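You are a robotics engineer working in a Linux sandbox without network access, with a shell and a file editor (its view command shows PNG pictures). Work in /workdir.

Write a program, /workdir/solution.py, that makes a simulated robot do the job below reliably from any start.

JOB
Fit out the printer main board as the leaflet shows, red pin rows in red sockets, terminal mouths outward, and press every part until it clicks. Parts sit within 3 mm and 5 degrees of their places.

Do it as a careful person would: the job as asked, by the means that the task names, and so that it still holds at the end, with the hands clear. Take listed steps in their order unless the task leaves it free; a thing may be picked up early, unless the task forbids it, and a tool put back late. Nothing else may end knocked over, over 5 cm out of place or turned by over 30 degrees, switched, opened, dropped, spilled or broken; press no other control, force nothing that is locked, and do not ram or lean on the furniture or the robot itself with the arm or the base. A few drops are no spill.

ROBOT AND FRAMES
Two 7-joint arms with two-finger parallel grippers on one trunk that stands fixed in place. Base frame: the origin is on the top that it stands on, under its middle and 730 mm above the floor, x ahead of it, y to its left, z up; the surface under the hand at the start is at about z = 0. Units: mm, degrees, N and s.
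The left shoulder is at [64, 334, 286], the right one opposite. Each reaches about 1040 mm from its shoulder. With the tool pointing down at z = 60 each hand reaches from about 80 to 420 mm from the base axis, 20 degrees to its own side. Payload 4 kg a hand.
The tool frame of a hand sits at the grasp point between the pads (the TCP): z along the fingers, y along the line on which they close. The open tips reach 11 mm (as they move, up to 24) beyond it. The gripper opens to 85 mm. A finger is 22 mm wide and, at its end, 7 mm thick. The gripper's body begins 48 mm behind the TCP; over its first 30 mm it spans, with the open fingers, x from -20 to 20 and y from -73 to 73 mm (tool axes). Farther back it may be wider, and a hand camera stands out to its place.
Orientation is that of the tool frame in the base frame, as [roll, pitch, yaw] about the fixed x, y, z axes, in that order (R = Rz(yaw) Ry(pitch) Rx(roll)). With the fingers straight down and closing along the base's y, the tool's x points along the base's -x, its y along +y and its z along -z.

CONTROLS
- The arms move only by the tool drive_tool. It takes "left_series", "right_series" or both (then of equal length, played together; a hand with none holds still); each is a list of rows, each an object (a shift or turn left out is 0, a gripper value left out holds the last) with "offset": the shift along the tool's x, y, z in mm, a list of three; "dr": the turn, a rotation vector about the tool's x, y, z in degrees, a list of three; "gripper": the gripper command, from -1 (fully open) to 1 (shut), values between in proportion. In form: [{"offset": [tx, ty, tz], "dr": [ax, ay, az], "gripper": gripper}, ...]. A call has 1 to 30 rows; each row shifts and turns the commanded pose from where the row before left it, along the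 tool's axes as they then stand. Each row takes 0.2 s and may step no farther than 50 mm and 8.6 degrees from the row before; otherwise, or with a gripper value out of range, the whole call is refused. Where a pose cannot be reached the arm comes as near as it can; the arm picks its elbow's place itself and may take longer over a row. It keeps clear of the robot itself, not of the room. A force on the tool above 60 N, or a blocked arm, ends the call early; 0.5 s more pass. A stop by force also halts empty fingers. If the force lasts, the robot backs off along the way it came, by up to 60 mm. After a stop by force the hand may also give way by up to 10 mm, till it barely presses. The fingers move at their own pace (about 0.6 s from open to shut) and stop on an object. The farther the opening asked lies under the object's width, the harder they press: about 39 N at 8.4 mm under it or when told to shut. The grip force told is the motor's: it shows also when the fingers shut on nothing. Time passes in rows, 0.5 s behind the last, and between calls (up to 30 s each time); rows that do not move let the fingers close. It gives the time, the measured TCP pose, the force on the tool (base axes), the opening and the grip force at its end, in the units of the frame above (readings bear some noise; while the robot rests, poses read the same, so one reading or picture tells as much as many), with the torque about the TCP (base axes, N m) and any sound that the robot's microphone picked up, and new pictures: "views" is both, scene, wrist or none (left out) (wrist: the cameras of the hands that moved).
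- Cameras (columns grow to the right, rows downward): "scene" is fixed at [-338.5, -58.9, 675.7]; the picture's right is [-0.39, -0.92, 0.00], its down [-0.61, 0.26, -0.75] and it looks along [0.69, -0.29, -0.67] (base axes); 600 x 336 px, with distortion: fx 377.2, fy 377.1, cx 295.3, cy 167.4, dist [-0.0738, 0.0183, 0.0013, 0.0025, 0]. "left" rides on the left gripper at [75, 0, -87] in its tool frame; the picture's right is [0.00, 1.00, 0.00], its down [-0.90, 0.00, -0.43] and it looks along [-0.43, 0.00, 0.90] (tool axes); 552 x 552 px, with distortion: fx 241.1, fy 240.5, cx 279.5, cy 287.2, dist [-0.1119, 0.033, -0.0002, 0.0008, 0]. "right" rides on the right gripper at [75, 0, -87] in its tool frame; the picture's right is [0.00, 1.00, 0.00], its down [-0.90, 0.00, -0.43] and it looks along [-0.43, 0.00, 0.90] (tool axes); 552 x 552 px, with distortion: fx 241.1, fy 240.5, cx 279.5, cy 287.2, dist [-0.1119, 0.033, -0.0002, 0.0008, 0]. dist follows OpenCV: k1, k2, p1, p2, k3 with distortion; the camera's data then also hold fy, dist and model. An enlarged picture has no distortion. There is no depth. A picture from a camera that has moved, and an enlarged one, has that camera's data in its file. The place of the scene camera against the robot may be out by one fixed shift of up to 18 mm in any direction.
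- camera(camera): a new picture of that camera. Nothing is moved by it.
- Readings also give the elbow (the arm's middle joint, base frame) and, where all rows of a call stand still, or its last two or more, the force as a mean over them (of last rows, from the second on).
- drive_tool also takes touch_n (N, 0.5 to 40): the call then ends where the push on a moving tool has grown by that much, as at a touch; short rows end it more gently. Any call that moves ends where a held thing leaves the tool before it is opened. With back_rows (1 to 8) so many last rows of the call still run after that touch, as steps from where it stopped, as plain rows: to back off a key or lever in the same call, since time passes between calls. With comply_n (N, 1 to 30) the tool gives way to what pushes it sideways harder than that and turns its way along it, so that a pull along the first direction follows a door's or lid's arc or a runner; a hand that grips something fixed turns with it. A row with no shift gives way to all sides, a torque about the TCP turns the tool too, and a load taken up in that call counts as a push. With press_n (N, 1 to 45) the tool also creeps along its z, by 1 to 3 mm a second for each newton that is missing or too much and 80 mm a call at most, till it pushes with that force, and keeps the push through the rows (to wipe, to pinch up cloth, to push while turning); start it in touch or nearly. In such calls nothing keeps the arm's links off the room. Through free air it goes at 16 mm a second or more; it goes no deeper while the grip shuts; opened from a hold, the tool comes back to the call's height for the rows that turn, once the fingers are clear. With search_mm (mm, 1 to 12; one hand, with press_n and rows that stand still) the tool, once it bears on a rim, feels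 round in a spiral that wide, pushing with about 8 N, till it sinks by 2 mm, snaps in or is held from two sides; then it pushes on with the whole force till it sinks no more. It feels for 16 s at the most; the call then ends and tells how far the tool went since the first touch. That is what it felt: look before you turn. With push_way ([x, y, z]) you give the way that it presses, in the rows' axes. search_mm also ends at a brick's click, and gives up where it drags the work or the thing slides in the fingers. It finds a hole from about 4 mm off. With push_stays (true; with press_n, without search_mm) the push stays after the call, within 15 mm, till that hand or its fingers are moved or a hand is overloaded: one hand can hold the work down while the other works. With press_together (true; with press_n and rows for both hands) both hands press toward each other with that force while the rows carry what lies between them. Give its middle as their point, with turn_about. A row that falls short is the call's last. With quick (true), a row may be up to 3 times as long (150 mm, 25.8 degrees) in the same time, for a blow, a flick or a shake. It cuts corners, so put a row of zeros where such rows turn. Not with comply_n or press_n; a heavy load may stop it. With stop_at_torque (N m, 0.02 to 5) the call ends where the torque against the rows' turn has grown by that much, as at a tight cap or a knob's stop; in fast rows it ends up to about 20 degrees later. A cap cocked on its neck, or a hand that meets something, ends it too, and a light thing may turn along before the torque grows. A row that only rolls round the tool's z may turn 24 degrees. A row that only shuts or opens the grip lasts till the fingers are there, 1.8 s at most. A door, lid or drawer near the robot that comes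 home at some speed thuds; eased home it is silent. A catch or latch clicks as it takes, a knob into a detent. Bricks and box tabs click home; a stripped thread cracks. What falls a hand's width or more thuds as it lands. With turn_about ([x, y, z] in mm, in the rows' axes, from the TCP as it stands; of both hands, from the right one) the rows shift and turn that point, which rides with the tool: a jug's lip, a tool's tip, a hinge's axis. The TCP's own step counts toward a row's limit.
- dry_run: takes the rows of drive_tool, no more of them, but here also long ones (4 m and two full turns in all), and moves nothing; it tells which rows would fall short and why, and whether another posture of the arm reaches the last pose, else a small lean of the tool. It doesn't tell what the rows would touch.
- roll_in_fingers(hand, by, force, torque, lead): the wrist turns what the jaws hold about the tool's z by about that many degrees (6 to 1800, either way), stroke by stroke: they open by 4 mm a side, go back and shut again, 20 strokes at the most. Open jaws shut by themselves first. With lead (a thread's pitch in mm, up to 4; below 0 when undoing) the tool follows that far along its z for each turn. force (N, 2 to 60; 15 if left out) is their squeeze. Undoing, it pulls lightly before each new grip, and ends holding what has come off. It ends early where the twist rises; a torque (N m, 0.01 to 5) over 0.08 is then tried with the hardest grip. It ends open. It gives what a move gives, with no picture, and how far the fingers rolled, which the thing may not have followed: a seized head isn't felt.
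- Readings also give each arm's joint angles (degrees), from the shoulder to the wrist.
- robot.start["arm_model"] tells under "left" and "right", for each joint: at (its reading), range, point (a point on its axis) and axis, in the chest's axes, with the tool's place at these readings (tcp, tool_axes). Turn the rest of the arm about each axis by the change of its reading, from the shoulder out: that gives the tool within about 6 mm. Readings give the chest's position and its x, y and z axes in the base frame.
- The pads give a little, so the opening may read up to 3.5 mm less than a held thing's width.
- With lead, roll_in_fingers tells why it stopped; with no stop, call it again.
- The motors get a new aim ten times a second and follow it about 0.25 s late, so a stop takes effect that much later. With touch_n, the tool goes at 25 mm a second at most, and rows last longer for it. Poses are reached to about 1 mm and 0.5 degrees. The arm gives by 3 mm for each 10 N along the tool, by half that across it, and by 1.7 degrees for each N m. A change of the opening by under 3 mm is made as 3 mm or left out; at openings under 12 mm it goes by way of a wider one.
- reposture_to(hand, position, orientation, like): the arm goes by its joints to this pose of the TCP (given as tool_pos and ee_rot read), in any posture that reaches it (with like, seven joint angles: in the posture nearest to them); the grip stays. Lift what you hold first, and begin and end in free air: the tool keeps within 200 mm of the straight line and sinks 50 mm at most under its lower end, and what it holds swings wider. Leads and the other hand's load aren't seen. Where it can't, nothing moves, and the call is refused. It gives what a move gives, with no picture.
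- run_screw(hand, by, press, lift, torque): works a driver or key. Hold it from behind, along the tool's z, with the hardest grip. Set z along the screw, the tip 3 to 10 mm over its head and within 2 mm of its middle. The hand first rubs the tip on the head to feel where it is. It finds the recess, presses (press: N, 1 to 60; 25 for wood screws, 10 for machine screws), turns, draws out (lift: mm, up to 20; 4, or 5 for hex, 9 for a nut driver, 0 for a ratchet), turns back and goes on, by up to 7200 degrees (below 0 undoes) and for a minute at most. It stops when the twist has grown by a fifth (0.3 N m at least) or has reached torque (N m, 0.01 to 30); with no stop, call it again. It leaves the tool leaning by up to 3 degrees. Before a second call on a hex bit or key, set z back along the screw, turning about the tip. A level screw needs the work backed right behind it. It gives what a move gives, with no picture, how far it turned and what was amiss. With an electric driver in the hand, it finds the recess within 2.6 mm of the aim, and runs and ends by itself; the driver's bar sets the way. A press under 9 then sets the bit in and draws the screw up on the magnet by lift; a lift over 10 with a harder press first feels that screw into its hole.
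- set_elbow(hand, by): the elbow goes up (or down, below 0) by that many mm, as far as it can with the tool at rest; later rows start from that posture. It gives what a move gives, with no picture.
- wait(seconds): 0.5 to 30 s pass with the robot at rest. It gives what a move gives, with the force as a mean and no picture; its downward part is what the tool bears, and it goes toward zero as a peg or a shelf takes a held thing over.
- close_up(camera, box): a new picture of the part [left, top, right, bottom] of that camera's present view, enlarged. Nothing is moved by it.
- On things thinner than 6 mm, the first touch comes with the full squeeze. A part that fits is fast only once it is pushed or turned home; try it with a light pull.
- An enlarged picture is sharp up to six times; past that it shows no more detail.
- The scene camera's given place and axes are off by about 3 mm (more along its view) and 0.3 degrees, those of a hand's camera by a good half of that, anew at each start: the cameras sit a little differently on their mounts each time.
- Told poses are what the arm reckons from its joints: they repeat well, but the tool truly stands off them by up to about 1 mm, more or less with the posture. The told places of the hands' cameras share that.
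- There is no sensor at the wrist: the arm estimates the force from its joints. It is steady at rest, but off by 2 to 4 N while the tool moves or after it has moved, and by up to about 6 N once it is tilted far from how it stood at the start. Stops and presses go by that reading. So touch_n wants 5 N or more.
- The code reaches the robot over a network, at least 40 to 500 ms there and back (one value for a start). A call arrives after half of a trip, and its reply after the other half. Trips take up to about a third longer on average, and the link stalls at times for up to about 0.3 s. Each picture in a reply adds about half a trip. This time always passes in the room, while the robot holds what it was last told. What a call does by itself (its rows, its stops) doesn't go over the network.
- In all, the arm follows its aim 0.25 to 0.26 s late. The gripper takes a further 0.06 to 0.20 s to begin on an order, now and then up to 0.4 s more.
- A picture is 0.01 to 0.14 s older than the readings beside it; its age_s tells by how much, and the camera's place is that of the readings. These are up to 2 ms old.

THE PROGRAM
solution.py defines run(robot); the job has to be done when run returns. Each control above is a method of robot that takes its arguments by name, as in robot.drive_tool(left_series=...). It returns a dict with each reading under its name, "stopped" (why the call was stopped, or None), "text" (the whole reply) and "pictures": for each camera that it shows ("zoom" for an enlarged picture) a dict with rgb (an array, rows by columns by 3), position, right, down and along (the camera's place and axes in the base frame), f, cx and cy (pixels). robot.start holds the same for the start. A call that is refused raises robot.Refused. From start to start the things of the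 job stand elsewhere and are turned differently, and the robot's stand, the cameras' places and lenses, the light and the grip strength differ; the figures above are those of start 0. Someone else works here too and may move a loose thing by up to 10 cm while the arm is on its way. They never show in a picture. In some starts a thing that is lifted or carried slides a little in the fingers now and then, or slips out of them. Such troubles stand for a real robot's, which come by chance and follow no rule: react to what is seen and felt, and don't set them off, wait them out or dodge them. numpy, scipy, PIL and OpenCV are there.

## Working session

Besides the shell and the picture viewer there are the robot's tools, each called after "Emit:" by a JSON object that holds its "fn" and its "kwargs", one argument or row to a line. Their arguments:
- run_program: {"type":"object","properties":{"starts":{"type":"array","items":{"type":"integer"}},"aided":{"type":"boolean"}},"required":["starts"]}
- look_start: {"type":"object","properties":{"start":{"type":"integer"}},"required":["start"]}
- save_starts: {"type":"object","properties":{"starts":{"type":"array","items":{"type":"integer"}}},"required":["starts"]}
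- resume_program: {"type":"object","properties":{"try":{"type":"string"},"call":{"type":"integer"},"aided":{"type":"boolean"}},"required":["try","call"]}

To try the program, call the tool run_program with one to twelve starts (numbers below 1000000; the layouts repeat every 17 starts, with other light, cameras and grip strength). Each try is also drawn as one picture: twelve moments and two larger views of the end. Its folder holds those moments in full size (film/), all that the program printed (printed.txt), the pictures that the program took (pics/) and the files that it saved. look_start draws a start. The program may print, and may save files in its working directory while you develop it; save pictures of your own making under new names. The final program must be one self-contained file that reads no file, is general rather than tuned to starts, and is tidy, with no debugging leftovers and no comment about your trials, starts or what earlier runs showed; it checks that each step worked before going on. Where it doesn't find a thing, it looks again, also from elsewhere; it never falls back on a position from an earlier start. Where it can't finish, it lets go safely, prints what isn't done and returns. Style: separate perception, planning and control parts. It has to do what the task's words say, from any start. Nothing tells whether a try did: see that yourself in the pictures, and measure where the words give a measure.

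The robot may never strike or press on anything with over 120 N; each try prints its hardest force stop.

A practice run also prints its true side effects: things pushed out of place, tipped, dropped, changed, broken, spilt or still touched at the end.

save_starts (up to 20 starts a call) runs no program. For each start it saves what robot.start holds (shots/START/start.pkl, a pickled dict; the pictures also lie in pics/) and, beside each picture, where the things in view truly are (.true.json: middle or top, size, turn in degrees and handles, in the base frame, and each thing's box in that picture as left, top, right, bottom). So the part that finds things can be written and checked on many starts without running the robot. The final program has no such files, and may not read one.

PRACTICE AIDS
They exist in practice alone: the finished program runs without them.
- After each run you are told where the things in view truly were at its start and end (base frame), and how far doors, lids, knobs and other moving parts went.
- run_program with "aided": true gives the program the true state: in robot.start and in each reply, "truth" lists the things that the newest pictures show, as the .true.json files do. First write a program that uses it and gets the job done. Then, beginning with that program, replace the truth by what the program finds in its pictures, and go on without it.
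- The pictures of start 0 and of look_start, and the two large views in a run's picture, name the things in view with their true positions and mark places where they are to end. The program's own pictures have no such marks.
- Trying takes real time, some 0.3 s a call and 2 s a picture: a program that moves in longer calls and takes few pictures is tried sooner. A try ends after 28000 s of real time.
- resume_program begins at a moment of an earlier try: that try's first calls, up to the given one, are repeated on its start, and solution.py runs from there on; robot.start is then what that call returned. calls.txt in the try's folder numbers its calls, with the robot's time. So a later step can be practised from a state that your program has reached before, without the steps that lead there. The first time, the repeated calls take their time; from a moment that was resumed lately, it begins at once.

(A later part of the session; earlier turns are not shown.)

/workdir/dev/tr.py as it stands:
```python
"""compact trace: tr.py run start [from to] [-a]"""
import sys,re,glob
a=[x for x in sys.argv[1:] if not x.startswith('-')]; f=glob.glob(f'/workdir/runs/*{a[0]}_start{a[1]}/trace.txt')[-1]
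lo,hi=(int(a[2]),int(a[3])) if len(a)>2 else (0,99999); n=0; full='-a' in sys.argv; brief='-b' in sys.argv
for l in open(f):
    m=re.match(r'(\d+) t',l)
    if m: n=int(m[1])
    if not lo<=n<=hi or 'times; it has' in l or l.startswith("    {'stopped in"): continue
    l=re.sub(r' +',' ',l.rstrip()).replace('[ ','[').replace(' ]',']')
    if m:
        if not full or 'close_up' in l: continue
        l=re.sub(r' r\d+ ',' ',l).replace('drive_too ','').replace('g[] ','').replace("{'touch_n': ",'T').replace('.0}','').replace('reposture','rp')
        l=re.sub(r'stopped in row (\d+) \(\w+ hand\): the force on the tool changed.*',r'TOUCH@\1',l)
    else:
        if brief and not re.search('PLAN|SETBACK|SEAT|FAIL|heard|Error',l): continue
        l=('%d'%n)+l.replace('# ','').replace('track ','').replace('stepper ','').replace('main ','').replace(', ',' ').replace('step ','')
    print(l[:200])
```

```bash
cd /workdir; for s in 30 21 22; do echo == $s; python3 dev/tr.py 023 $s -b | cut -c1-170 | grep -v SEAT; done
```

```text
== 30
35 SETBACK the board is not where it seemed to be
139 PLAN driver driver t59 l w13 s60 -1>-48 [122 84] c14.3 [108. 125. 13.] 4s
162 PLAN driver driver t0 r w13 s8 -7>-6 board c5.4 [122. 84. 23.] 1s
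183 SETBACK no free way for the right arm
183 SETBACK no free way for the right arm
190 SETBACK no free way for the right arm
190 SETBACK no free way for the right arm
190 PLAN driver driver t0 r w13 s15 15>13 board c4.9 [490. -210. 31.] 0s
204 {'heard': 'snap'}
208 PLAN driver driver t104 r w20 s45 59>-33 [542 3] c16.5 [311. -60. 19.] 3s
226 PLAN driver driver t0 r w13 s8 -7>-6 board c4.1 [542. 3. 23.] 0s
242 {'heard': 'snap'}
246 PLAN driver driver t104 l w20 s105 -1>-1 [330 88] c24.2 [321. 107. 19.] 2s
264 PLAN driver driver t104 l w20 s60 -44>54 [579 4] c15.3 [320. 83. 19.] 2s
282 PLAN driver driver t0 r w13 s8 7>6 board c3.8 [579. 5. 23.] 1s
301 {'heard': 'snap'}
305 PLAN driver driver t104 l ROUGH tl-0 w26 s102 -36>-36 [165 33] c37.0 [174. -140. 7.] 7s
327 PLAN driver driver t104 l w20 s112 -8>-8 [310 61] c24.1 [159. 24. 19.] 2s
343 PLAN driver driver t104 r w20 s60 -44>54 [559 -36] c15.2 [300. 64. 19.] 3s
356 SETBACK a move of the right arm ended early: stopped (right hand): the held thing left the tool
359 SETBACK a move of the right arm ended early: stopped (right hand): the held thing left the tool
366 PLAN driver driver t104 l w20 s105 -1>-1 [328 91] c23.7 [406. 107. 19.] 2s
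385 PLAN driver driver t104 l w13 s45 59>-45 [580 3] c14.9 [319. 83. 19.] 2s
403 PLAN driver driver t0 r w13 s0 0>4 board c3.4 [579. 3. 23.] 0s
421 {'heard': 'snap'}
425 PLAN driver driver t180 l ROUGH tl12 w26 s163 -17>-17 [260 24] c38.2 [199. -115. 11.] 4s
442 PLAN driver driver t180 l w15 s150 30>-43 [290 61] c23.3 [259. 23. 23.] 1s
461 PLAN driver driver t107 r w15 s53 55>-47 [581 2] c14.3 [299. 64. 21.] 2s
483 PLAN driver driver t0 r w13 s0 0>-4 board c3.2 [580. 3. 23.] 0s
501 {'heard': 'snap'}
505 PLAN radio module radio module t0 r w34 s0 -0>-4 board c4.9 [217. 87. 19.] 2s
530 SETBACK the radio module is not home in its seat
530 SETBACK the radio module is not home in its seat
536 PLAN radio module radio module t0 r w34 s0 0>4 board c5.9 [522. -249. 19.] 0s
553 {'heard': 'snap'}
557 PLAN red fuse red fuse t87 l w19 s82 4>-2 [388 -40] c26.3 [395. -41. 14.] 2s
575 PLAN red fuse red fuse t87 l w19 s38 49>-35 board c15.7 [380. -36. 14.] 1s
592 {'heard': 'snap'}
596 PLAN yellow fuse yellow fuse t87 l w19 s82 -4>2 [389 46] c26.5 [398. 54. 14.] 3s
611 PLAN yellow fuse yellow fuse t87 l w19 s38 49>-35 board c15.9 [380. 43. 14.] 0s
631 {'heard': 'snap'}
637 PLAN green terminal green terminal t90 r w24 s45 -45>45 [580 3] c10.4 [442. 78. 18.] 4s
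658 PLAN green terminal green terminal t0 r w24 s0 0>-4 board c2.8 [581. 1. 23.] 0s
674 {'heard': 'snap'}
678 PLAN orange terminal orange terminal t90 r w14 s142 53>47 [370 -37] c21.8 [359. -127. 6.] 3s
695 PLAN orange terminal orange terminal t90 l w14 s45 45>-45 [580 3] c10.4 [360. -37. 18.] 2s
719 PLAN orange terminal orange terminal t0 r w13 s0 -0>-4 board c2.4 [580. 3. 23.] 0s
745 {'heard': 'snap'}
749 PLAN fan bridge fan bridge t0 l w48 s8 8>1 [140 84] c11.2 [184. -65. 27.] 3s
767 PLAN fan bridge fan bridge t0 r w48 s0 0>-4 board c4.6 [140. 84. 17.] 1s
787 {'heard': 'snap'}
791 PLAN fan fan t6 r w40 s8 -14>-11 ridge c4.0 [468. -55. 19.] 4s
802 SETBACK the fan has slid in the fingers
810 SETBACK the fan has slid in the fingers
825 PLAN fan fan t0 r w40 s8 -7>-6 ridge c4.4 [469. -55. 19.] 2s
841 {'heard': 'snap'}
== 21
108 PLAN driver driver t69 l w13 s38 -33>38 [210 44] c12.4 [93. -116. 12.] 3s
116 driver m 0.12 s 0.02 FAIL [0.26 1.91 1.09] [6.7 -1.9 3.8] err [-28.87 30.5 0.81] tilt 69/112 pre [-29.99 30.84 0.62] tilt 69/112
116 SETBACK the driver is not where it was
120 SETBACK no free way for the left arm
120 SETBACK no free way for the left arm
120 SETBACK no free way for the left arm
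132 PLAN driver driver t104 l w20 s60 44>-48 [208 6] c21.7 [79. 147. 7.] 3s
155 PLAN driver driver t0 l w13 s0 0>0 board c2.4 [208. 6. 23.] 0s
172 {'heard': 'snap'}
176 PLAN driver driver t104 l w20 s105 1>1 [160 84] c23.0 [154. 84. 19.] 2s
191 PLAN driver driver t104 l w20 s60 -44>54 [210 83] c13.8 [171. 85. 19.] 3s
207 PLAN driver driver t0 l w13 s0 -0>-0 board c2.6 [209. 82. 23.] 0s
225 {'heard': 'snap'}
229 PLAN driver driver t104 l w20 s128 23>23 [238 92] c24.1 [98. 58. 19.] 2s
243 PLAN driver driver t104 l w20 s75 -29>63 [133 85] c15.2 [231. 84. 19.] 1s
261 PLAN driver driver t0 l w13 s0 -0>0 board c2.6 [135. 86. 23.] 0s
279 {'heard': 'snap'}
283 PLAN driver driver t111 r w20 s142 -45>-38 [543 10] c28.7 [137. -116. 11.] 5s
308 PLAN driver driver t104 r w13 s38 67>-38 [170 85] c14.9 [550. 0. 19.] 2s
319 SETBACK there is no room to put the driver as it is held
327 SETBACK there is no room to put the driver as it is held
334 PLAN driver driver t104 r w20 s60 -44>54 [510 -39] c15.3 [550. 1. 19.] 2s
343 SETBACK a move of the right arm ended early: stopped (right hand): the held thing left the tool
346 SETBACK a move of the right arm ended early: stopped (right hand): the held thing left the tool
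352 PLAN driver driver t0 l w13 s0 0>0 board c3.0 [447. -53. 23.] 0s
371 {'heard': 'snap'}
375 PLAN driver driver t107 l ROUGH tl0 w30 s104 -12>-12 [144 77] c35.9 [22. -129. 9.] 3s
392 PLAN driver driver t107 l w15 s105 -2>-2 [140 82] c21.8 [151. 89. 21.] 1s
407 PLAN driver driver t107 l w15 s68 -40>56 [190 82] c13.3 [152. 86. 21.] 2s
426 PLAN driver driver t0 l w13 s0 0>-0 board c2.7 [190. 82. 23.] 0s
444 {'heard': 'snap'}
448 PLAN radio module radio module t0 l w34 s0 -0>0 board c3.4 [144. 7. 19.] 1s
463 {'heard': 'snap'}
467 PLAN red fuse red fuse t87 r DRAG 25mm 0deg w0 s97 -12>-12 [496 58] c66.7 [503. 72. 14.] 4s
479 red fuse m 0.19 s 0.07 FAIL [-1.32 0.31 2.08] [0.3 -0.7 -0.2] err [-14.45 -3.36 -7.44] tilt 87/180 pre [-11.96 -3.71 -7.83] tilt 87/180
479 SETBACK the red fuse is not where it was
485 PLAN red fuse red fuse t180 r ROUGH tl0 w6 s180 0>0 [549 1] c35.6 [499. 60. 22.] 1s
500 PLAN red fuse red fuse t87 r w19 s82 4>-2 [543 7] c25.4 [549. 1. 14.] 1s
510 red fuse m 0.72 s 0.09 FAIL [0.1 1.95 -1.22] [0.6 -0.3 -0.1] err [0.49 0.07 -5.77] tilt 81/172 pre [0.45 -1.44 -7.4] tilt 81/172
510 SETBACK the red fuse is not in the fingers as it should be
517 SETBACK the red fuse is not in the fingers as it should be
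523 PLAN red fuse red fuse t87 r w19 s30 57>-30 board c13.6 [542. -9. 14.] 0s
539 {'heard': 'snap'}
543 PLAN yellow fuse yellow fuse t87 r w19 s30 57>-30 board c14.2 [466. 15. 14.] 2s
564 {'heard': 'snap'}
570 PLAN green terminal green terminal t90 l w24 s45 45>-39 [209 23] c12.6 [424. -71. 18.] 3s
590 PLAN green terminal green terminal t0 l w24 s0 0>0 board c2.8 [209. 24. 23.] 0s
608 {'heard': 'snap'}
612 PLAN orange terminal orange terminal t90 r w14 s112 -22>-23 [557 -7] c19.5 [438. 87. 18.] 3s
631 PLAN orange terminal orange terminal t90 l w14 s45 -45>45 [170 25] c10.7 [549. 1. 18.] 3s
651 PLAN orange terminal orange terminal t0 l w13 s0 0>0 board c2.4 [170. 25. 23.] 0s
667 {'heard': 'snap'}
671 PLAN fan bridge fan bridge t0 l w48 s0 0>0 board c2.6 [172. -65. 25.] 1s
690 {'heard': 'snap'}
694 PLAN fan fan t19 r w40 s15 21>15 ridge c5.2 [492. -124. 15.] 4s
712 {'heard': 'snap'}
== 22
94 PLAN driver driver t104 r w20 s75 -29>63 [401 -81] c16.3 [201. 87. 19.] 4s
114 PLAN driver driver t0 l w13 s0 0>0 board c2.8 [401. -82. 23.] 0s
133 {'heard': 'snap'}
137 PLAN driver driver t104 l w20 s75 -29>63 [121 41] c15.8 [263. 92. 19.] 2s
157 PLAN driver driver t0 l w13 s0 -0>0 board c2.5 [121. 42. 23.] 0s
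173 {'heard': 'snap'}
177 PLAN driver driver t104 l w20 s120 16>16 [169 15] c23.5 [132. -16. 19.] 3s
193 PLAN driver driver t104 l w20 s68 -37>62 [140 20] c14.0 [179. 20. 19.] 2s
201 SETBACK a move of the left arm ended early: stopped (left hand): the held thing left the tool
204 SETBACK a move of the left arm ended early: stopped (left hand): the held thing left the tool
211 PLAN driver driver t0 l w13 s0 -0>-0 board c3.0 [143. 20. 23.] 0s
228 {'heard': 'snap'}
232 PLAN driver driver t107 l ROUGH tl-0 w28 s104 36>36 [111 27] c35.7 [64. 92. 9.] 4s
243 {'heard': 'thud' 'stopped (left hand)': 'the held thing left the tool; the commanded pose is now the measured one'}
243 SETBACK a move of the left arm ended early: stopped (left hand): the held thing left the tool
246 SETBACK a move of the left arm ended early: stopped (left hand): the held thing left the tool
253 PLAN driver driver t107 l w9 s68 -40>62 [159 19] c19.5 [113. -13. 21.] 5s
273 PLAN driver driver t0 l w13 s0 -0>0 board c2.9 [159. 20. 23.] 0s
292 {'heard': 'snap'}
296 PLAN driver None None None 11s
296 SETBACK there is no way to take the driver
309 PLAN driver driver t107 l ROUGH tl12 w26 s91 -27>-27 [230 20] c44.8 [245. -131. 9.] 4s
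327 PLAN driver driver t107 l w15 s75 -32>63 [577 -40] c15.7 [218. 20. 21.] 1s
345 PLAN driver driver t0 r w13 s0 -0>0 board c3.7 [576. -40. 23.] 0s
363 {'heard': 'snap'}
367 PLAN radio module radio module t31 l w34 s15 16>-15 board c8.0 [147. 106. 12.] 2s
409 {'heard': 'snap'}
413 PLAN red fuse red fuse t87 r w19 s30 57>-30 board c13.6 [521. -142. 2.] 2s
436 {'heard': 'snap'}
440 PLAN yellow fuse yellow fuse t87 r w19 s30 57>-30 board c14.0 [512. -60. 14.] 1s
455 {'heard': 'snap'}
461 PLAN green terminal green terminal t90 r w24 s60 -30>54 [140 40] c11.8 [497. 106. 18.] 4s
481 PLAN green terminal green terminal t0 l w24 s0 -0>0 board c2.5 [141. 41. 23.] 0s
503 {'heard': 'snap'}
507 PLAN orange terminal orange terminal t90 r w14 s60 30>-48 [181 81] c12.5 [442. 98. 18.] 5s
529 PLAN orange terminal orange terminal t0 l w13 s0 -0>0 board c2.5 [181. 81. 23.] 0s
550 {'heard': 'snap'}
554 PLAN fan bridge fan bridge t0 l w48 s0 0>0 board c2.3 [186. -71. 25.] 1s
573 {'heard': 'snap'}
577 PLAN fan fan t0 l w40 s15 -15>-15 ridge c5.0 [380. -142. 7.] 3s
596 {'heard': 'snap'}
```

```bash
cd /workdir; python3 dev/tr.py 023 30 158 204 -a | cut -c1-190; echo; python3 dev/tr.py 023 30 505 536 -a | cut -c1-190
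```

```text
158 t464.7 l 9 rows [25.27 -0. 22.75] T9 -> p[154.2 -32.8 57.7] F[0.9 -0.2 -0.9] gap 13.0
159 t467.1 l 14 rows [10.4 0. 9.37] T6 -> p[154.3 -32.8 52.3] F[0.7 0.6 0.6] gap 13.0 TOUCH@9
160 t468.1 l 1 rows [0 0 0] g[0.37] -> p[154.3 -32.8 52.2] F[0.6 0.6 0.2] gap 26.3
161 t469.6 l 5 rows [-29.27 0. -26.36] -> p[154.1 -32.5 92.] F[-0.8 1.5 0.1] gap 26.6
162 driver m 0.96 s 0.88 [1.42 -0.39 -0.13] [-0.2 0.2 0.1] err [-0.42 -0.77 -0.13] tilt 0/0 pre [-1.31 0.43 0.] tilt 0/0
162 PLAN driver driver t0 r w13 s8 -7>-6 board c5.4 [122. 84. 23.] 1s
163 t472.2 r 1 rows [0 0 0] g[0.38] -> p[230.4 -670.1 339.9] F[-0.9 -1.9 0.4] gap 26.3
164 t476.7 rp l -> p[226.3 105.1 284.6] F[-0.7 0.5 -0.2] gap 26.6
165 t478.6 rp l -> p[238.9 127.8 317.5] F[-0.9 0.7 0.6] gap 26.6
166 t481.2 rp l -> p[250.5 150.6 349.7] F[-1.8 -0.5 1.] gap 26.6
167 t484.0 rp r -> p[199.5 -429.7 243.] F[0. -2.1 0.5] gap 26.3
168 t488.8 rp r -> p[147.9 -28.6 80.2] F[1.2 0.2 -0.2] gap 26.3
169 driver m 0.93 s 0.94 [-0.78 1.1 0.25] [0.0 -0.0 0.0] err [-0.33 0.57 0.25] tilt 0/0 pre [-0.42 -0.77 0.] tilt 0/0
170 t490.1 r 1 rows [-0.81 -1.11 -0.15] T9 -> p[148.6 -27.5 80.1] F[-0.4 -0.6 0.] gap 26.3
171 t492.3 r 8 rows [3.9 0. 29.75] T9 -> p[148.2 -27.7 51.2] F[0.8 -1. -0.1] gap 26.3
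172 t493.5 r 1 rows [0 0 0] g[1.0] -> p[148.2 -27.6 51.2] F[0.8 -0.9 -0.1] gap 13.0
173 t494.9 r 4 rows [-3.87 -0. -29.5] -> p[147.9 -27.4 80.8] F[0.7 0.1 -0.8] gap 13.0
174 t498.6 rp r -> p[250. -230.2 106.1] F[0.5 0.5 1.6] gap 13.0
175 t503.4 rp r -> p[198.9 -496.9 87.8] F[0.1 -0.3 0.] gap 13.0
176 driver m 0.93 s 0.78 [-0.65 0.15 0.45] [0.0 -0.1 0.0] err [-1.75 -0.59 -0.1] tilt 4/4 pre [-1.08 -0.76 -0.53] tilt 4/4
176 board m 0.89 s 0.72 [-0.21 0.03 0.02] [-0.1 -0.1 0.0] err [-0.7 -0.15 1.54] tilt 4/4 pre [-0.45 -0.22 1.53] tilt 4/4
177 t504.6 r 1 rows [0.46 0.01 -0.04] T9 -> p[199.1 -496.9 87.9] F[0.1 -0.4 0.] gap 13.0
178 t505.8 r 3 rows [1.59 -0.02 11.89] T9 -> p[199.6 -495.9 75.3] F[2. 0.9 -0.2] gap 13.0
179 t511.0 r 26 rows [3.32 -0.04 24.78] T6 -> p[199.9 -495.2 55.2] F[-1. -0.2 -0.1] gap 13.0 TOUCH@23
180 t511.9 r 1 rows [-1.09 -0.24 0.15] -> p[199. -495.5 55.6] F[-0.5 -0.1 1.4] gap 13.0
181 t513.0 r 1 rows [0 0 0] g[0.37] -> p[199. -495.5 55.6] F[-1.2 -1.1 0.4] gap 26.6
182 t514.6 r 5 rows [-4.37 0.05 -32.66] -> p[197.7 -496.7 88.] F[1.4 0.4 0.1] gap 26.6
183 board m 0.89 s 0.68 [0.51 -0.46 0.02] [-0.0 -0.0 0.5] err [-0.22 0.37 1.56] tilt 4/4 pre [-0.7 0.85 1.54] tilt 4/4
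183 driver m 0.91 s 0.84 [0.06 -0.04 1.44] [-0.1 -0.2 -0.2] err [-0.74 -0. 1.97] tilt 4/4 pre [-0.69 0.08 0.54] tilt 4/4
183 SETBACK no free way for the right arm
183 SETBACK no free way for the right arm
184 t531.5 rp r -> p[196.5 -494.3 212.9] F[0. -0.2 -0.6] gap 26.6
186 t535.4 rp r -> p[190.4 -488.4 113.9] F[0.4 -0.4 -1.1] gap 26.6
188 t542.2 rp r -> p[303.8 -462.8 96.6] F[0.8 -1.4 -1.] gap 26.6
189 t544.5 rp r -> p[341.4 -453.2 90.5] F[1.1 -0.7 0.] gap 26.6
190 rec driver 2 [485. -213. 16.] m 0.84 s 0.78 True err [-0.77 -0.44 1.27] tilt 3/4
190 rel [-0.52 -1.01 0.78] [-2.8 2.6 0.1] aside 1.16
190 rel [-0.52 -1.01 0.78] [-2.8 2.6 0.1] aside 1.16
190 SETBACK no free way for the right arm
190 rel [-0.52 -1.01 0.78] [-2.8 2.6 0.1] aside 1.16
190 rel [-0.52 -1.01 0.78] [-2.8 2.6 0.1] aside 1.16
190 SETBACK no free way for the right arm
190 rel [-0.52 -1.01 0.78] [-2.8 2.6 0.1] aside 1.16
190 rel [-0.52 -1.01 0.78] [-2.8 2.6 0.1] aside 1.16
190 PLAN driver driver t0 r w13 s15 15>13 board c4.9 [490. -210. 31.] 0s
191 t578.4 rp r -> p[346.9 -532.8 165.2] F[0.5 -0.7 0.] gap 26.6
192 t584.8 rp r -> p[205.2 -495.8 79.5] F[1.2 -1.3 0.5] gap 26.6
193 driver m 0.80 s 0.74 [0.47 0.72 0.15] [2.0 -1.2 -0.2] err [-0.51 -0.12 1.41] tilt 2/4 pre [-0.77 -0.44 1.27] tilt 0/4
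194 t585.8 r 1 rows [0.37 -0.72 -0.17] T9 -> p[205.5 -496.2 80.5] F[2.2 -0.9 -0.5] gap 26.6
195 t587.4 r 5 rows [-4.77 -0.71 19.41] T9 -> p[204.4 -496.2 59.5] F[0.9 -0.6 1.2] gap 26.6
196 t588.5 r 1 rows [0 0 0] g[1.0] -> p[204.4 -496.1 59.5] F[0.9 -0.6 1.3] gap 13.0
197 t589.7 r 3 rows [4.71 0.7 -19.17] -> p[205. -496.1 79.4] F[1.1 -0.4 -1.9] gap 13.0
198 t590.9 rp r -> p[202. -498. 99.1] F[0.3 -0.9 -2.3] gap 13.0
199 driver m 0.66 s 0.69 [-0.19 0.11 0.03] [0.1 0.9 -0.1] err [-0.4 -0.09 1.15] tilt 3/5 pre [-0.39 -0.18 1.12] tilt 4/5
199 board m 0.90 s 0.56 [0.15 -0.15 -0.11] [-0.1 0.0 -0.2] err [-0.05 -0.74 1.46] tilt 4/4 pre [-0.22 -0.63 1.56] tilt 4/4
200 t592.0 r 1 rows [0.38 0.03 0.54] T9 -> p[201.2 -498.6 99.1] F[0.1 -0.5 -0.8] gap 13.0
201 t593.8 r 6 rows [-5.37 0.08 21.34] T9 -> p[202.3 -497. 75.8] F[1. 0.6 -1.] gap 13.0
202 t598.9 r 25 rows [-6.1 0.1 24.25] T6 -> p[202.7 -495.9 57.2] F[0.6 -1.3 1.1] gap 13.0 TOUCH@22
203 t600.1 r 3 rows [-1.22 0.02 4.85] -> p[202.6 -495.9 56.7] F[0.5 0.2 14.9] gap 13.0
204 t601.2 r 3 rows [-1.33 0.56 4.82] -> p[202.8 -495.5 55.6] F[-1.5 -1.2 24.6] gap 13.0
204 {'heard': 'snap'}

505 board m 0.80 s 0.57 [-0.06 -0.14 0.01] [-0.0 -0.0 -0.0] err [-0.13 -0.75 1.55] tilt 4/4 pre [-0.05 -0.61 1.56] tilt 4/4
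505 driver m 0.71 s 0.64 [-0.19 0.03 0.34] [0.1 0.6 -0.1] err [-0.28 -0.49 2.04] tilt 3/4 pre [-0.2 -0.49 1.7] tilt 4/4
505 SEAT driver True
505 PLAN radio module radio module t0 r w34 s0 -0>-4 board c4.9 [217. 87. 19.] 2s
506 t1266.5 rp r -> p[293.2 -503.1 120.] F[0.2 -2.8 -0.9] gap 26.6
507 t1273.4 rp r -> p[215.2 -91.6 69.5] F[1. -0.1 -0.1] gap 26.6
508 t1274.4 r 1 rows [0 0 0] g[0.06] -> p[215.2 -91.6 69.5] F[0.9 0. -0.1] gap 39.6
509 radio module m 0.84 s 0.78 [1.16 -0.71 0.48] [-0.2 0.1 0.1] err [-0.6 -1.34 0.06] tilt 0/0 pre [-0.17 -0.06 -0.42] tilt 0/0
510 t1275.7 r 1 rows [-1.23 -0.6 -0.46] T9 -> p[214.8 -92.8 70.6] F[0.3 1.2 -0.4] gap 39.6
511 t1277.9 r 8 rows [-0.05 0.13 30.] T9 -> p[214.6 -93.6 40.3] F[1. -1.7 0.6] gap 39.6
512 t1279.1 r 1 rows [0 0 0] g[1.0] -> p[214.5 -93.6 40.5] F[0.9 -1.9 1.1] gap 33.8
513 t1280.5 r 4 rows [0.05 -0.12 -29.52] -> p[214.9 -93.2 70.2] F[-0.3 -0.9 -0.2] gap 33.8
514 t1282.3 rp r -> p[229.3 -184. 94.9] F[0.1 -2.1 0.5] gap 33.8
515 t1286.5 rp r -> p[194.4 -549.2 89.5] F[1. -1.3 0.5] gap 33.8
516 t1287.5 rp r -> p[194.4 -548.9 74.6] F[0.9 -0.2 -0.4] gap 33.8
517 radio module m 0.79 s 0.77 [0.11 -0.2 0.53] [-0.5 -0.7 0.1] err [0.67 0.1 0.7] tilt 4/3 pre [0.68 0.27 0.18] tilt 3/3
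517 board m 0.89 s 0.58 [0.1 0.13 -0.12] [0.1 0.0 0.0] err [-0.02 -0.68 1.44] tilt 4/4 pre [-0.13 -0.75 1.55] tilt 4/4
518 t1288.7 r 1 rows [-0.54 -0.03 0.63] T9 -> p[194.9 -548.9 74.2] F[0.4 -1.7 -0.6] gap 33.8
519 t1289.8 r 3 rows [-0.12 -0.13 12.] T9 -> p[195.1 -548.2 62.3] F[-0.2 -0.4 -0.3] gap 33.8
520 t1293.1 r 25 rows [-0.25 -0.27 25.] T6 -> p[195.7 -547.7 51.1] F[1.2 -1.3 0.3] gap 33.8 TOUCH@14
521 t1294.3 r 3 rows [-0.05 -0.05 5.] -> p[195.6 -547.8 49.9] F[0.6 -1.5 9.1] gap 33.8
522 t1295.5 r 3 rows [0. -0.01 5.] -> p[195.6 -547.9 49.7] F[-0.7 -0.4 24.2] gap 33.8
523 t1296.6 r 3 rows [0.18 0.42 5.01] -> p[195.6 -547.8 49.5] F[-1.4 1.1 41.] gap 33.8
524 t1297.6 r 2 rows [0.21 1. 2.7] -> p[195.1 -546.6 47.3] F[-2.6 -0.9 45.5] gap 33.8
525 t1299.2 r 5 rows [0.81 -0.34 -13.87] -> p[194.4 -546.4 47.5] F[1.6 -2.1 -0.8] gap 33.8
526 t1300.3 r 3 rows [-0.05 -0.05 5.] -> p[195. -545.8 41.5] F[0.3 -1.9 0.6] gap 33.8
527 t1301.1 r 1 rows [0.37 0.53 0.83] -> p[194.7 -544.6 40.7] F[-0.6 -0.4 0.5] gap 33.8
528 t1302.1 r 1 rows [0 0 0] g[0.04] -> p[193.9 -545.9 41.] F[-0.1 -0.8 0.4] gap 41.0
529 t1303.7 r 5 rows [0.34 0.37 -33.8] -> p[192.4 -546.8 75.6] F[-0.3 -1.3 -0.8] gap 41.0
530 board m 0.88 s 0.57 [0.98 -0.23 0.08] [0.0 -0.2 0.3] err [-0.13 0.04 1.55] tilt 4/4 pre [-1.02 0.32 1.44] tilt 4/4
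530 radio module m 0.64 s 0.31 [-0.37 1.08 -3.65] [-1.0 1.1 -0.7] err [4.48 -0.68 1.13] tilt 2/4 pre [4.51 -2.05 4.73] tilt 4/4
530 SETBACK the radio module is not home in its seat
530 SETBACK the radio module is not home in its seat
531 t1307.8 rp r -> p[336.6 -508.6 204.1] F[1. -1.6 -0.9] gap 41.0
533 t1310.5 rp r -> p[302.4 -576.7 88.4] F[-0.1 -1.8 -0.5] gap 41.0
535 t1317.3 rp r -> p[195.9 -543.1 113.5] F[-1.1 -2.2 0.2] gap 41.0
536 rec radio module 2 [522. -251. 16.] m 0.86 s 0.68 True err [-0.31 -0.09 1.62] tilt 4/4
536 rel [-5.42 1.26 -4.99] [-2.7 2.7 -0.5] aside 5.73
536 rel [-5.42 1.26 -4.99] [-2.7 2.7 -0.5] aside 5.73
536 PLAN radio module radio module t0 r w34 s0 0>4 board c5.9 [522. -249. 19.] 0s
```

```bash
cd /workdir; cat dev/log.py; ls runs/023_start21 | head -20; python3 dev/tr.py 023 21 108 132 -a | cut -c1-170
```

```text
"""dev logging helpers"""
import sys; sys.path.insert(0,'/workdir/dev')
import lib
from lib import *
import pickle,time
np.set_printoptions(precision=1,suppress=True,linewidth=170)
NAMES={'stepper driver':'stepper driver','radio module':'radio module','red fuse':'board fuse','yellow fuse':'board fuse','green terminal':'terminal block','orange terminal':'terminal block','fan bridge':'fan bridge','fan':'driver fan','main board':'printer main board','work board':'small work board'}
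class Tap:
    def __init__(s,link):
        s.link=link; s.truth=link.robot.start.get('truth') or []; s.n=0; call=link.call
        def call2(c,**k):
            r=call(c,**k); s.n+=1
            if r.get('truth'): s.truth=r['truth']
            return r
        link.call=call2
    def err(s,kind,T):
        m=apply(T,kind.shape.middle); c=[t for t in s.truth if t['name']==NAMES[kind.name]]
        if not c: return 'no truth'
        t=min(c,key=lambda t:np.linalg.norm(m-t['centre']))
        return 'err %s tilt %.0f/%d'%(m-t['centre'],np.degrees(np.arccos(np.clip(T[2,2],-1,1))),t['tilt'])
def bench(p): return apply(inverse(BENCH),p).round()
class Trace:
    """writes every call to trace.txt"""
    def __init__(s,crew,name='trace.txt'):
        s.f=open(name,'w'); link=crew.link; call=link.call; s.n=0; s.crew=crew; s.t0=time.time(); s.texts=open('texts.txt','w')
        s.limit=1e9
        def call2(c,**k):
            if time.time()-s.t0>s.limit: s.limit=1e9; raise TimeoutError('real time limit')
            try: r=call(c,**k)
            except link.robot.Refused as e:
                s.say('REFUSED',c,k.get('hand'),np.round(k.get('like',[])),str(e)[:150]); raise
            s.n+=1
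            h=k.get('hand') or k.get('camera') or ('left' if 'left_series' in k else 'right')
            rows=k.get(h+'_series'); what=''
            if rows: what='%d rows %s g%s'%(len(rows),np.round(np.sum([x.get('offset',[0,0,0]) for x in rows],axis=0),2),[round(x['gripper'],2) for x in rows if 'gripper' in x])
            opts={a:b for a,b in k.items() if a not in('left_series','right_series','hand','position','orientation','like','camera')}
            R=link.readings
            s.f.write('%d t%.1f r%.0f %s %s %s %s -> p%s F%s gap %.1f %s\n'%(s.n,R['t'],time.time()-s.t0,c[:9],h[0],what,opts or '',np.array(R[h+'_tool_pos']),np.array(R[h+'_contact_force']),R[h+'_finger_gap'],'' if c=='close_up' else r.get('stopped') or ''))
            extra={a:b for a,b in r.items() if not a.startswith(('left','right','chest')) and a not in('t','text','pictures','stopped','truth')}
            if extra: s.f.write('    %s\n'%extra)
            s.texts.write('--- %d\n%s\n'%(s.n,r['text'])); s.f.flush(); s.texts.flush()
            return r
        link.call=call2
    def say(s,*a): s.f.write('  # '+' '.join(str(x) for x in a)+'\n'); s.f.flush()
def pose6(T): return '%s %s'%(np.round(T[:3,3],2).tolist(),np.round(Rotation.from_matrix(T[:3,:3]).as_rotvec(degrees=True),1).tolist())
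def restore(robot,s):
    from st import state
    from t_plan import world
    w=world(s); c=Crew(robot,w)
    if s==9: errs={h:e[0] for h,e in state(9)[0]['arms'].items()}
    else:
        cal={**pickle.load(open('/workdir/dev/cal_0.pkl','rb')),**pickle.load(open('/workdir/dev/cal_8.pkl','rb'))}; errs={h:cal[s,h][0] for h in HANDS}
    for h,a in c.arms.items(): a.mount_error=errs[h]
    return w,c
calls.txt
film
film.png
keep.pkl
pics
printed.txt
solution.py
texts.txt
trace.txt
108 rec red fuse 2 [504. 68. 16.] m 0.97 s 0.90 True err [0.53 -0.16 0.99] tilt 88/87
108 PLAN driver driver t69 l w13 s38 -33>38 [210 44] c12.4 [93. -116. 12.] 3s
109 t320.8 l 1 rows [0 0 0] g[0.38] -> p[248.9 150.5 349.9] F[-1.2 0.4 -0.6] gap 26.9
110 t324.4 rp r -> p[229.3 -669.6 339.9] F[-1.3 0.9 -0.8] gap 85.2
111 t326.1 rp l -> p[247.8 150.8 349.8] F[-1.8 0. -0.9] gap 26.9
112 t328.3 rp l -> p[201.5 74. 313.8] F[-1.5 1.3 0.] gap 26.9
113 t333.0 rp l -> p[168.2 -98.2 207.3] F[-0.4 -0.1 -1.4] gap 26.9
114 t337.5 rp l -> p[29.6 -118.4 119.1] F[-0.4 0.9 -0.8] gap 26.9
115 t339.6 rp l -> p[-1.8 -156.5 78.5] F[-0.4 0.4 0.9] gap 26.9
116 driver m 0.12 s 0.02 FAIL [0.26 1.91 1.09] [6.7 -1.9 3.8] err [-28.87 30.5 0.81] tilt 69/112 pre [-29.99 30.84 0.62] tilt 69/112
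116 SETBACK the driver is not where it was
117 t349.8 rp l -> p[54.7 -129. 166.6] F[-1.2 1.2 -0.7] gap 26.9
119 t353.8 rp l -> p[42. -140.1 88.3] F[-1.5 0.5 0.1] gap 26.9
120 SETBACK no free way for the left arm
120 SETBACK no free way for the left arm
120 SETBACK no free way for the left arm
121 t385.4 rp l -> p[66.3 -103.8 120.9] F[-1.4 -0.1 -0.6] gap 26.9
122 t388.3 rp l -> p[147.6 -221.1 224.7] F[-0.4 0.9 -0.7] gap 26.9
123 t394.8 rp l -> p[110.5 13.2 204.1] F[-1.9 1.1 -0.2] gap 26.9
124 t398.8 rp l -> p[244.9 -26.2 264.1] F[-1.7 0.2 0.1] gap 26.9
125 t403.5 rp l -> p[273.9 143.9 334.8] F[-1.4 -1. 0.] gap 26.9
126 t406.3 rp l -> p[249.6 149.6 350.2] F[-1.3 0.9 -0.6] gap 26.9
127 t414.0 rp r -> p[120.2 -459.4 254.4] F[0.8 1.6 0.6] gap 85.2
128 t418.1 rp r -> p[245.1 -164. 349.8] F[0.2 1.1 -1.] gap 85.2
129 t423.6 rp r -> p[90.6 -75.3 257.9] F[0.9 0.4 -1.1] gap 85.2
130 t426.8 rp r -> p[-26.7 -178.9 142.] F[-0.4 2.3 1.1] gap 85.2
131 t430.2 rp r -> p[-62.9 -108.6 114.2] F[0.9 1.7 -0.3] gap 85.2
132 rec driver 2 [30. -126. 16.] m 0.84 s 0.84 True err [0.58 -0.61 0.48] tilt 107/107
132 PLAN driver driver t104 l w20 s60 44>-48 [208 6] c21.7 [79. 147. 7.] 3s
```

```bash
cd /workdir; cat src/20_view.py; cat dev/t47.py; python3 dev/tr.py 023 21 0 107 | grep "rec driver" | cut -c1-150
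```

```text
# ======================================================================
# Perception: pictures and colours
# ======================================================================

# colour: hue, its spread, least saturation, least brightness
HUES = {RED: (0, 11, 0.32, 0.07), ORANGE: (23.5, 11.5, 0.28, 0.08), YELLOW: (50, 11, 0.36, 0.20),
        GOLD: (42, 14, 0.33, 0.08), LIME: (125, 16, 0.28, 0.07), GREEN: (137, 25, 0.17, 0.04),
        BLUE: (218, 15, 0.50, 0.08), NAVY: (225, 16, 0.31, 0.08)}


def ramp(value, middle, width):
    return np.clip((value - middle) / width + 0.5, 0, 1)


class View:
    """A picture without distortion, with the pose of the camera that took it."""

    def __init__(self, rgb, f, cx, cy, told, mount_error, opening):
        self.rgb, self.f, self.centre = rgb, float(f), np.array([cx, cy], float)
        self.told, self.opening = told, opening
        self.tool = told @ inverse(CAMERA_MOUNT)
        self.fingers = finger_boxes(opening).grown(0.4).at(self.tool)
        self.arms = self.fingers    # all of the robot that may show
        self.correct(mount_error)

    def correct(self, mount_error):
        self.pose = self.told @ mount_error
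        self.eye = self.pose[:3, 3]

    def local(self, points):
        return (np.asarray(points, float) - self.eye) @ self.pose[:3, :3]

    def project(self, points):
        p = self.local(points)
        return self.centre + self.f * p[..., :2] / np.maximum(p[..., 2:], 1e-3)

    def rays(self, pixels):
        xy = (np.asarray(pixels, float) - self.centre) / self.f
        return unit(np.concatenate([xy, np.ones(xy.shape[:-1] + (1,))], axis=-1) @ self.pose[:3, :3].T)

    def on_level(self, pixels, z):
        """Where the pixels' rays meet the level z."""
        rays = self.rays(pixels)
        return self.eye + rays * ((z - self.eye[2]) / np.minimum(rays[..., 2:], -1e-3))

    def inside(self, pixels, border=0):
        rows, columns = self.rgb.shape[:2]
        u, v = pixels[..., 0], pixels[..., 1]
        return (u >= border) & (v >= border) & (u <= columns - 1 - border) & (v <= rows - 1 - border)

    def scale(self, point):
        """Pixels to the millimetre at a point."""
        return self.f / self.local(point)[..., 2]

    def covered(self, boxes):
        """Mask of the pixels that boxes in front of the camera cover."""
        rows, columns = self.rgb.shape[:2]
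        pixels = np.stack(np.meshgrid(np.arange(1, columns, 3), np.arange(1, rows, 3)), axis=-1)
        rays = self.rays(pixels.reshape(-1, 2))
        mask = np.zeros(len(rays), bool)
        for i, (middle, half) in enumerate(zip(boxes.middle - self.eye, boxes.half)):
            toward = np.nonzero((rays @ middle) ** 2 >= middle @ middle - half @ half)[0]
            mask[toward] |= np.isfinite(boxes[[i]].entries(self.eye, rays[toward])[:, 0])
        return cv2.resize(mask.reshape(pixels.shape[:2]).astype(np.uint8), (columns, rows), interpolation=cv2.INTER_NEAREST) > 0

    def smooth(self):
        """The picture with less grain, and with its light parts at a standard brightness."""
        picture = cv2.GaussianBlur(self.rgb.astype(np.float32) / 255, (0, 0), 0.7)
        return picture * np.float32(np.clip(0.75 / np.percentile(picture[::4, ::4].max(axis=2), 80), 0.85, 1.5))

    def sample(self, picture, points):
        """A picture's values where points in space show, and whether they show in it at all."""
        pixels = self.project(points)
        shown = self.inside(pixels) & (self.local(points)[..., 2] > 10)
        u, v = np.moveaxis(np.where(shown[..., None], pixels + 0.5, 0).astype(int), -1, 0)
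        return picture[v, u], shown


def likeness(rgb, colour):
    """From 0 to 1, how much each pixel looks like a colour."""
    hsv = cv2.cvtColor(np.ascontiguousarray(rgb, np.float32).reshape(-1, 1, 3), cv2.COLOR_RGB2HSV)
    hue, saturation, value = np.moveaxis(hsv.reshape(np.shape(rgb)), -1, 0)
    if colour in HUES:
        middle, spread, pale, dark = HUES[colour]
        if colour in (ORANGE, YELLOW):
            hue = hue - 20 * (np.minimum(value, 0.82) - 0.65)       # these turn yellower in bright light
        off = np.abs((hue - middle + 180) % 360 - 180)
        return ramp(-off, -spread, 6) * ramp(saturation, pale, 0.16) * ramp(value, dark, dark)
    if colour == BLACK:
        return ramp(-value, -0.40, 0.16) * ramp(-saturation * value, -0.09, 0.06)
    return ramp(-saturation, -0.24, 0.12) * ramp(value, 0.3 if colour == GREY else 0.42, 0.2)


def camera_pose(picture):
    axes = np.stack([picture["right"], picture["down"], picture["along"]], axis=1)
    return frame(Rotation.from_matrix(axes).as_matrix(), picture["position"])


from top import *
from kp import keep,planworld
np.set_printoptions(precision=1,suppress=True,linewidth=190)
K=keep('023',28)
for n in (430,465):
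  x=[x for x in K if x[0]==n and x[1]=='plan'][0]; w,seat=planworld(x); c=Crew(Fake(11),w); P=Planner(c,seat); g=grips_of(seat.kind)
  print('leaflet',w.leaflet.middle[0],bench(w.leaflet.middle[0]) if 0 else apply(inverse(BENCH),w.leaflet.middle[0]),'board',apply(inverse(BENCH),w.the(BOARD).pose[:3,3]), 'old',world(11).leaflet.middle[0])
  for side,(taking,_,_) in enumerate(g.on_sides[:1]):
    for k,(goal,which,costs) in enumerate(P.sockets()):
        costs=costs+g.costs[which]+taking[which]
        few=g.best_of_families(which,costs,1)
        for i in few:
            gr=g[which[i]]; T=goal@gr.tool; H=gr.hand(False)
            line=[]
            for arm in P.arms:
                q,st=arm.reach.solutions(T,TWISTS); ok=np.isfinite(st)
                line.append('%s n%d slack %.0f %s'%(arm.name[0],ok.sum(),arm.reach.slack(q[ok],c.obstacles(arm)).max() if ok.any() else np.nan,bool(P.put_stop(arm,seat.kind,gr,goal,way=goal[:3,2]))))
            cl=H.at([moved(T,h*Z) for h in (0,20,40,60)]).clearances(w.leaflet,50).reshape(4,-1)
            print(k,'s%.0f lean %.0f c%.1f'%(g.slants[which[i]],lean(T),costs[i]),'toolz',BENCH[:3,:3].T@T[:3,2],cl.min(axis=1),cl[0].argmin(),line)
45 rec driver 2 [97. -114. 16.] m 0.81 s 0.71 True err [1.01 -0.16 -0.38] tilt 69/69
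51 rec driver 2 [149. -112. 16.] m 0.90 s 0.82 True err [1.17 0.26 0.49] tilt 111/112
59 rec driver 2 [93. 141. 16.] m 0.91 s 0.77 True err [0.27 0.21 0.49] tilt 104/104
63 rec driver 2 [94. 53. 16.] m 0.90 s 0.82 True err [0.1 0.06 0.77] tilt 104/104
67 rec driver 2 [143. 6. 16.] m 0.40 s 0.20 True err [-3.38 -59.84 -2.5] tilt 123/104
69 rec driver 3 [148. 9. 17.] m 0.48 s 0.16 True err [-6.43 -62.11 4.06] tilt 121/104
74 rec driver 2 [156. 90. 16.] m 0.92 s 0.86 True err [0.89 0.2 0.75] tilt 104/104
```

View /workdir/runs/023_start28/film.png

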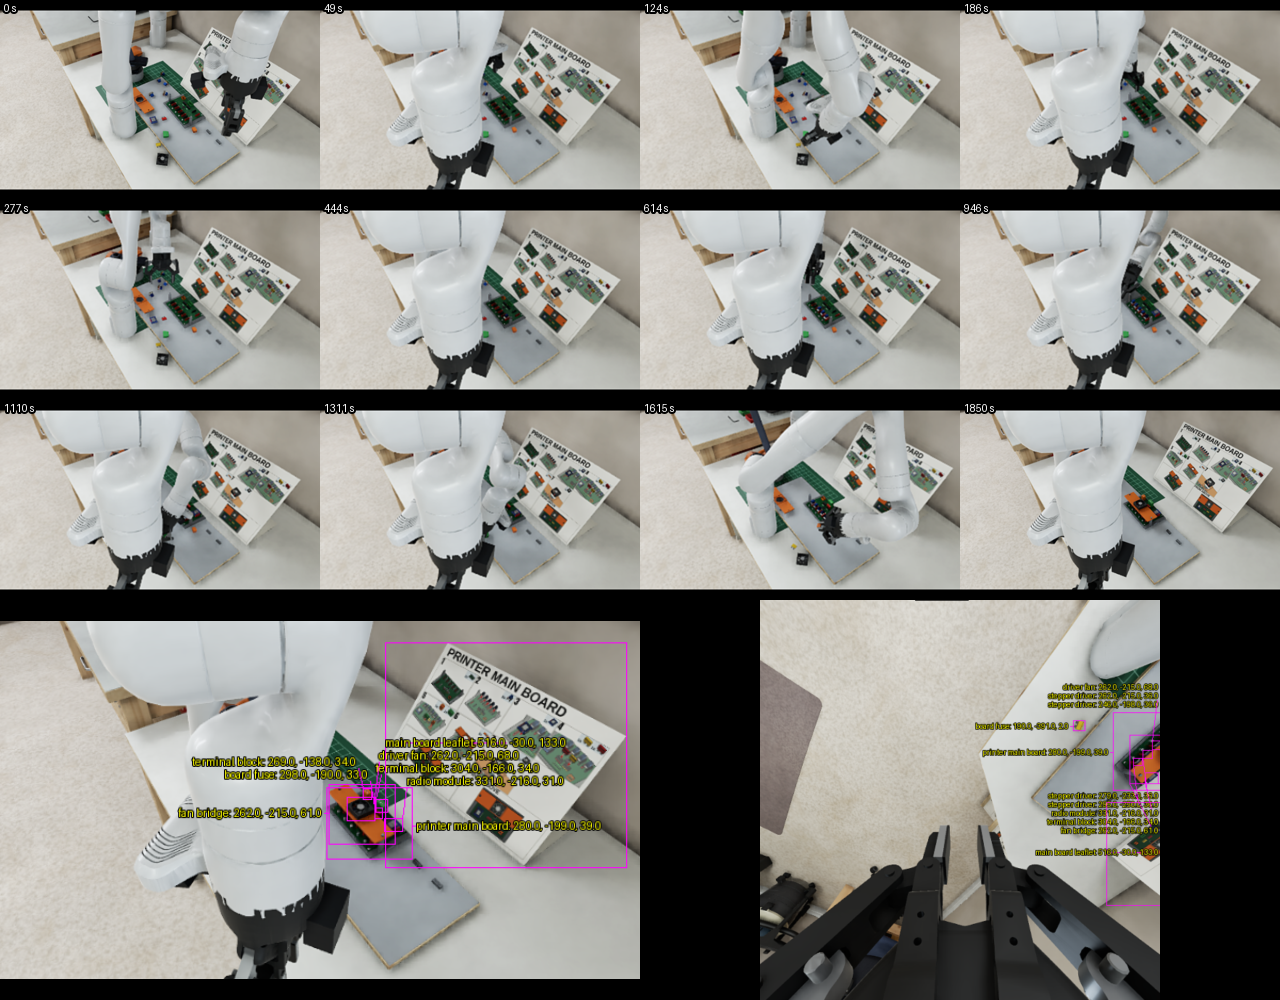

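```bash
cd /workdir; ls runs/023_start28/film runs/023_start28/pics | head -30; ls shots/3/pics shots/3; cat dev/t46.py; cat dev/fake.py | head -40
```

```text
runs/023_start28/film:
00_0s.png
01_49s.png
02_124s.png
03_186s.png
04_277s.png
05_444s.png
06_614s.png
07_946s.png
08_1110s.png
09_1311s.png
10_1615s.png
11_1850s.png

runs/023_start28/pics:
000_left.json
000_left.png
000_right.json
000_right.png
000_scene.json
000_scene.png
007_zoom.json
007_zoom.png
008_zoom.json
008_zoom.png
015_zoom.json
015_zoom.png
017_zoom.json
017_zoom.png
019_zoom.json
shots/3:
pics
start.pkl

shots/3/pics:
000_left.json
000_left.png
000_left.true.json
000_right.json
000_right.png
000_right.true.json
000_scene.json
000_scene.png
000_scene.true.json
from top import *
from kp import keep,planworld
np.set_printoptions(precision=2,suppress=True,linewidth=190)
def show_last(s,w,seat):
    c=Crew(Fake(s),w); P=Planner(c,seat); g=grips_of(seat.kind)
    for side,(taking,_,_) in enumerate(g.on_sides):
      for k,(goal,which,costs) in enumerate(P.sockets()):
        costs=costs+g.costs[which]+taking[which]
        few=g.best_of_families(which,costs,12); W=which[few]; C=costs[few]
        a=g.crowding(W,goal,P.obstacles(P.carrier),False,goal[:3,2]); b=g.crowding(W,goal,P.carrier.solid,False,goal[:3,2])
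        for fam in np.unique(g.families[W]):
            m=np.nonzero(g.families[W]==fam)[0]; i=m[np.argmin((C+np.minimum(a,99)+np.minimum(b,99))[m])]; gr=g[W[i]]; T=goal@gr.tool
            names=[(t.kind.name,gr.hand(False).at(T).clearances(t.solid.grown(w.margin(t)),5)) for t in w.things if t is not P.carrier]
            near=[(n[:6],r.min().round(2),r.argmin()) for n,r in names if r.min()<2]
            print(side,k,'n',len(m),'w%.0f s%.0f lean %.0f'%(gr.width,g.slants[W[i]],lean(T)),'c %.1f %.1f %.1f'%(C[i],a[i],b[i]),apply(gr.tool,[(x,0,tip_reach(gr.width)) for x in (-11,11)])[:,1:].round(1).tolist(),near,[bool(P.put_stop(arm,seat.kind,gr,goal,way=goal[:3,2])) for arm in P.arms])
      break
K=keep('023',28)
x=[x for x in K if x[0]==465 and x[1]=='plan'][0]; w,seat=planworld(x); show_last(11,w,seat)
K=keep('023',17)
x=[x for x in K if x[1]=='plan' and x[2]==7][0]; w,seat=planworld(x); show_last(0,w,seat)
import sys; sys.path.insert(0,'/workdir/dev')
from lib import *
import pickle,json,glob
class Fake:
    """kinematic stand-in for dry checks"""
    class Refused(Exception): pass
    def __init__(s,n):
        s.start=pickle.load(open(f'/workdir/shots/{n}/start.pkl','rb')); th={}
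        for f in glob.glob(f'/workdir/shots/{n}/pics/*.true.json'):
            for t in json.load(open(f))['things']: th[t['name'],tuple(t['centre'])]=t
        s.start['truth']=list(th.values()); s.r={k:v for k,v in s.start.items() if k not in('pictures',)}; s.r.update(stopped=None,text='')
        s.reach={h:Reach(Kinematics(s.start['arm_model'][h],np.array(s.start['chest position']))) for h in HANDS}; s.n=0
    def set(s,h,q):
        T=s.reach[h].kin.forward(q)[2][0]; s.r[h+'_joint angles']=np.degrees(q); s.r[h+'_tool_pos']=T[:3,3]; s.r[h+'_ee_rot']=Rotation.from_matrix(T[:3,:3]).as_euler('xyz',degrees=True)
    def T(s,h): return frame(Rotation.from_euler('xyz',s.r[h+'_ee_rot'],degrees=True).as_matrix(),s.r[h+'_tool_pos'])
    def reposture_to(s,hand,position,orientation,like): s.n+=1; s.set(hand,np.radians(like)); return dict(s.r)
    def drive_tool(s,**k):
        for h in HANDS:
            for row in k.get(h+'_series',[]):
                if 'gripper' in row: s.r[h+'_finger_gap']=42.5*(1-row['gripper'])
                if 'offset' in row:
                    T=s.T(h)@frame(Rotation.from_rotvec(row['dr'],degrees=True).as_matrix(),row['offset']); s.set(h,s.reach[h].follow(np.radians(s.r[h+'_joint angles']),T))
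        return dict(s.r)
    def close_up(s,camera,box):
        C=s.T(camera)@CAMERA_MOUNT
        return {'text':'','pictures':{'zoom':dict(rgb=np.zeros((8,8,3),np.uint8),f=500,cx=4,cy=4,position=C[:3,3],right=C[:3,0],down=C[:3,1],along=C[:3,2])}}
```

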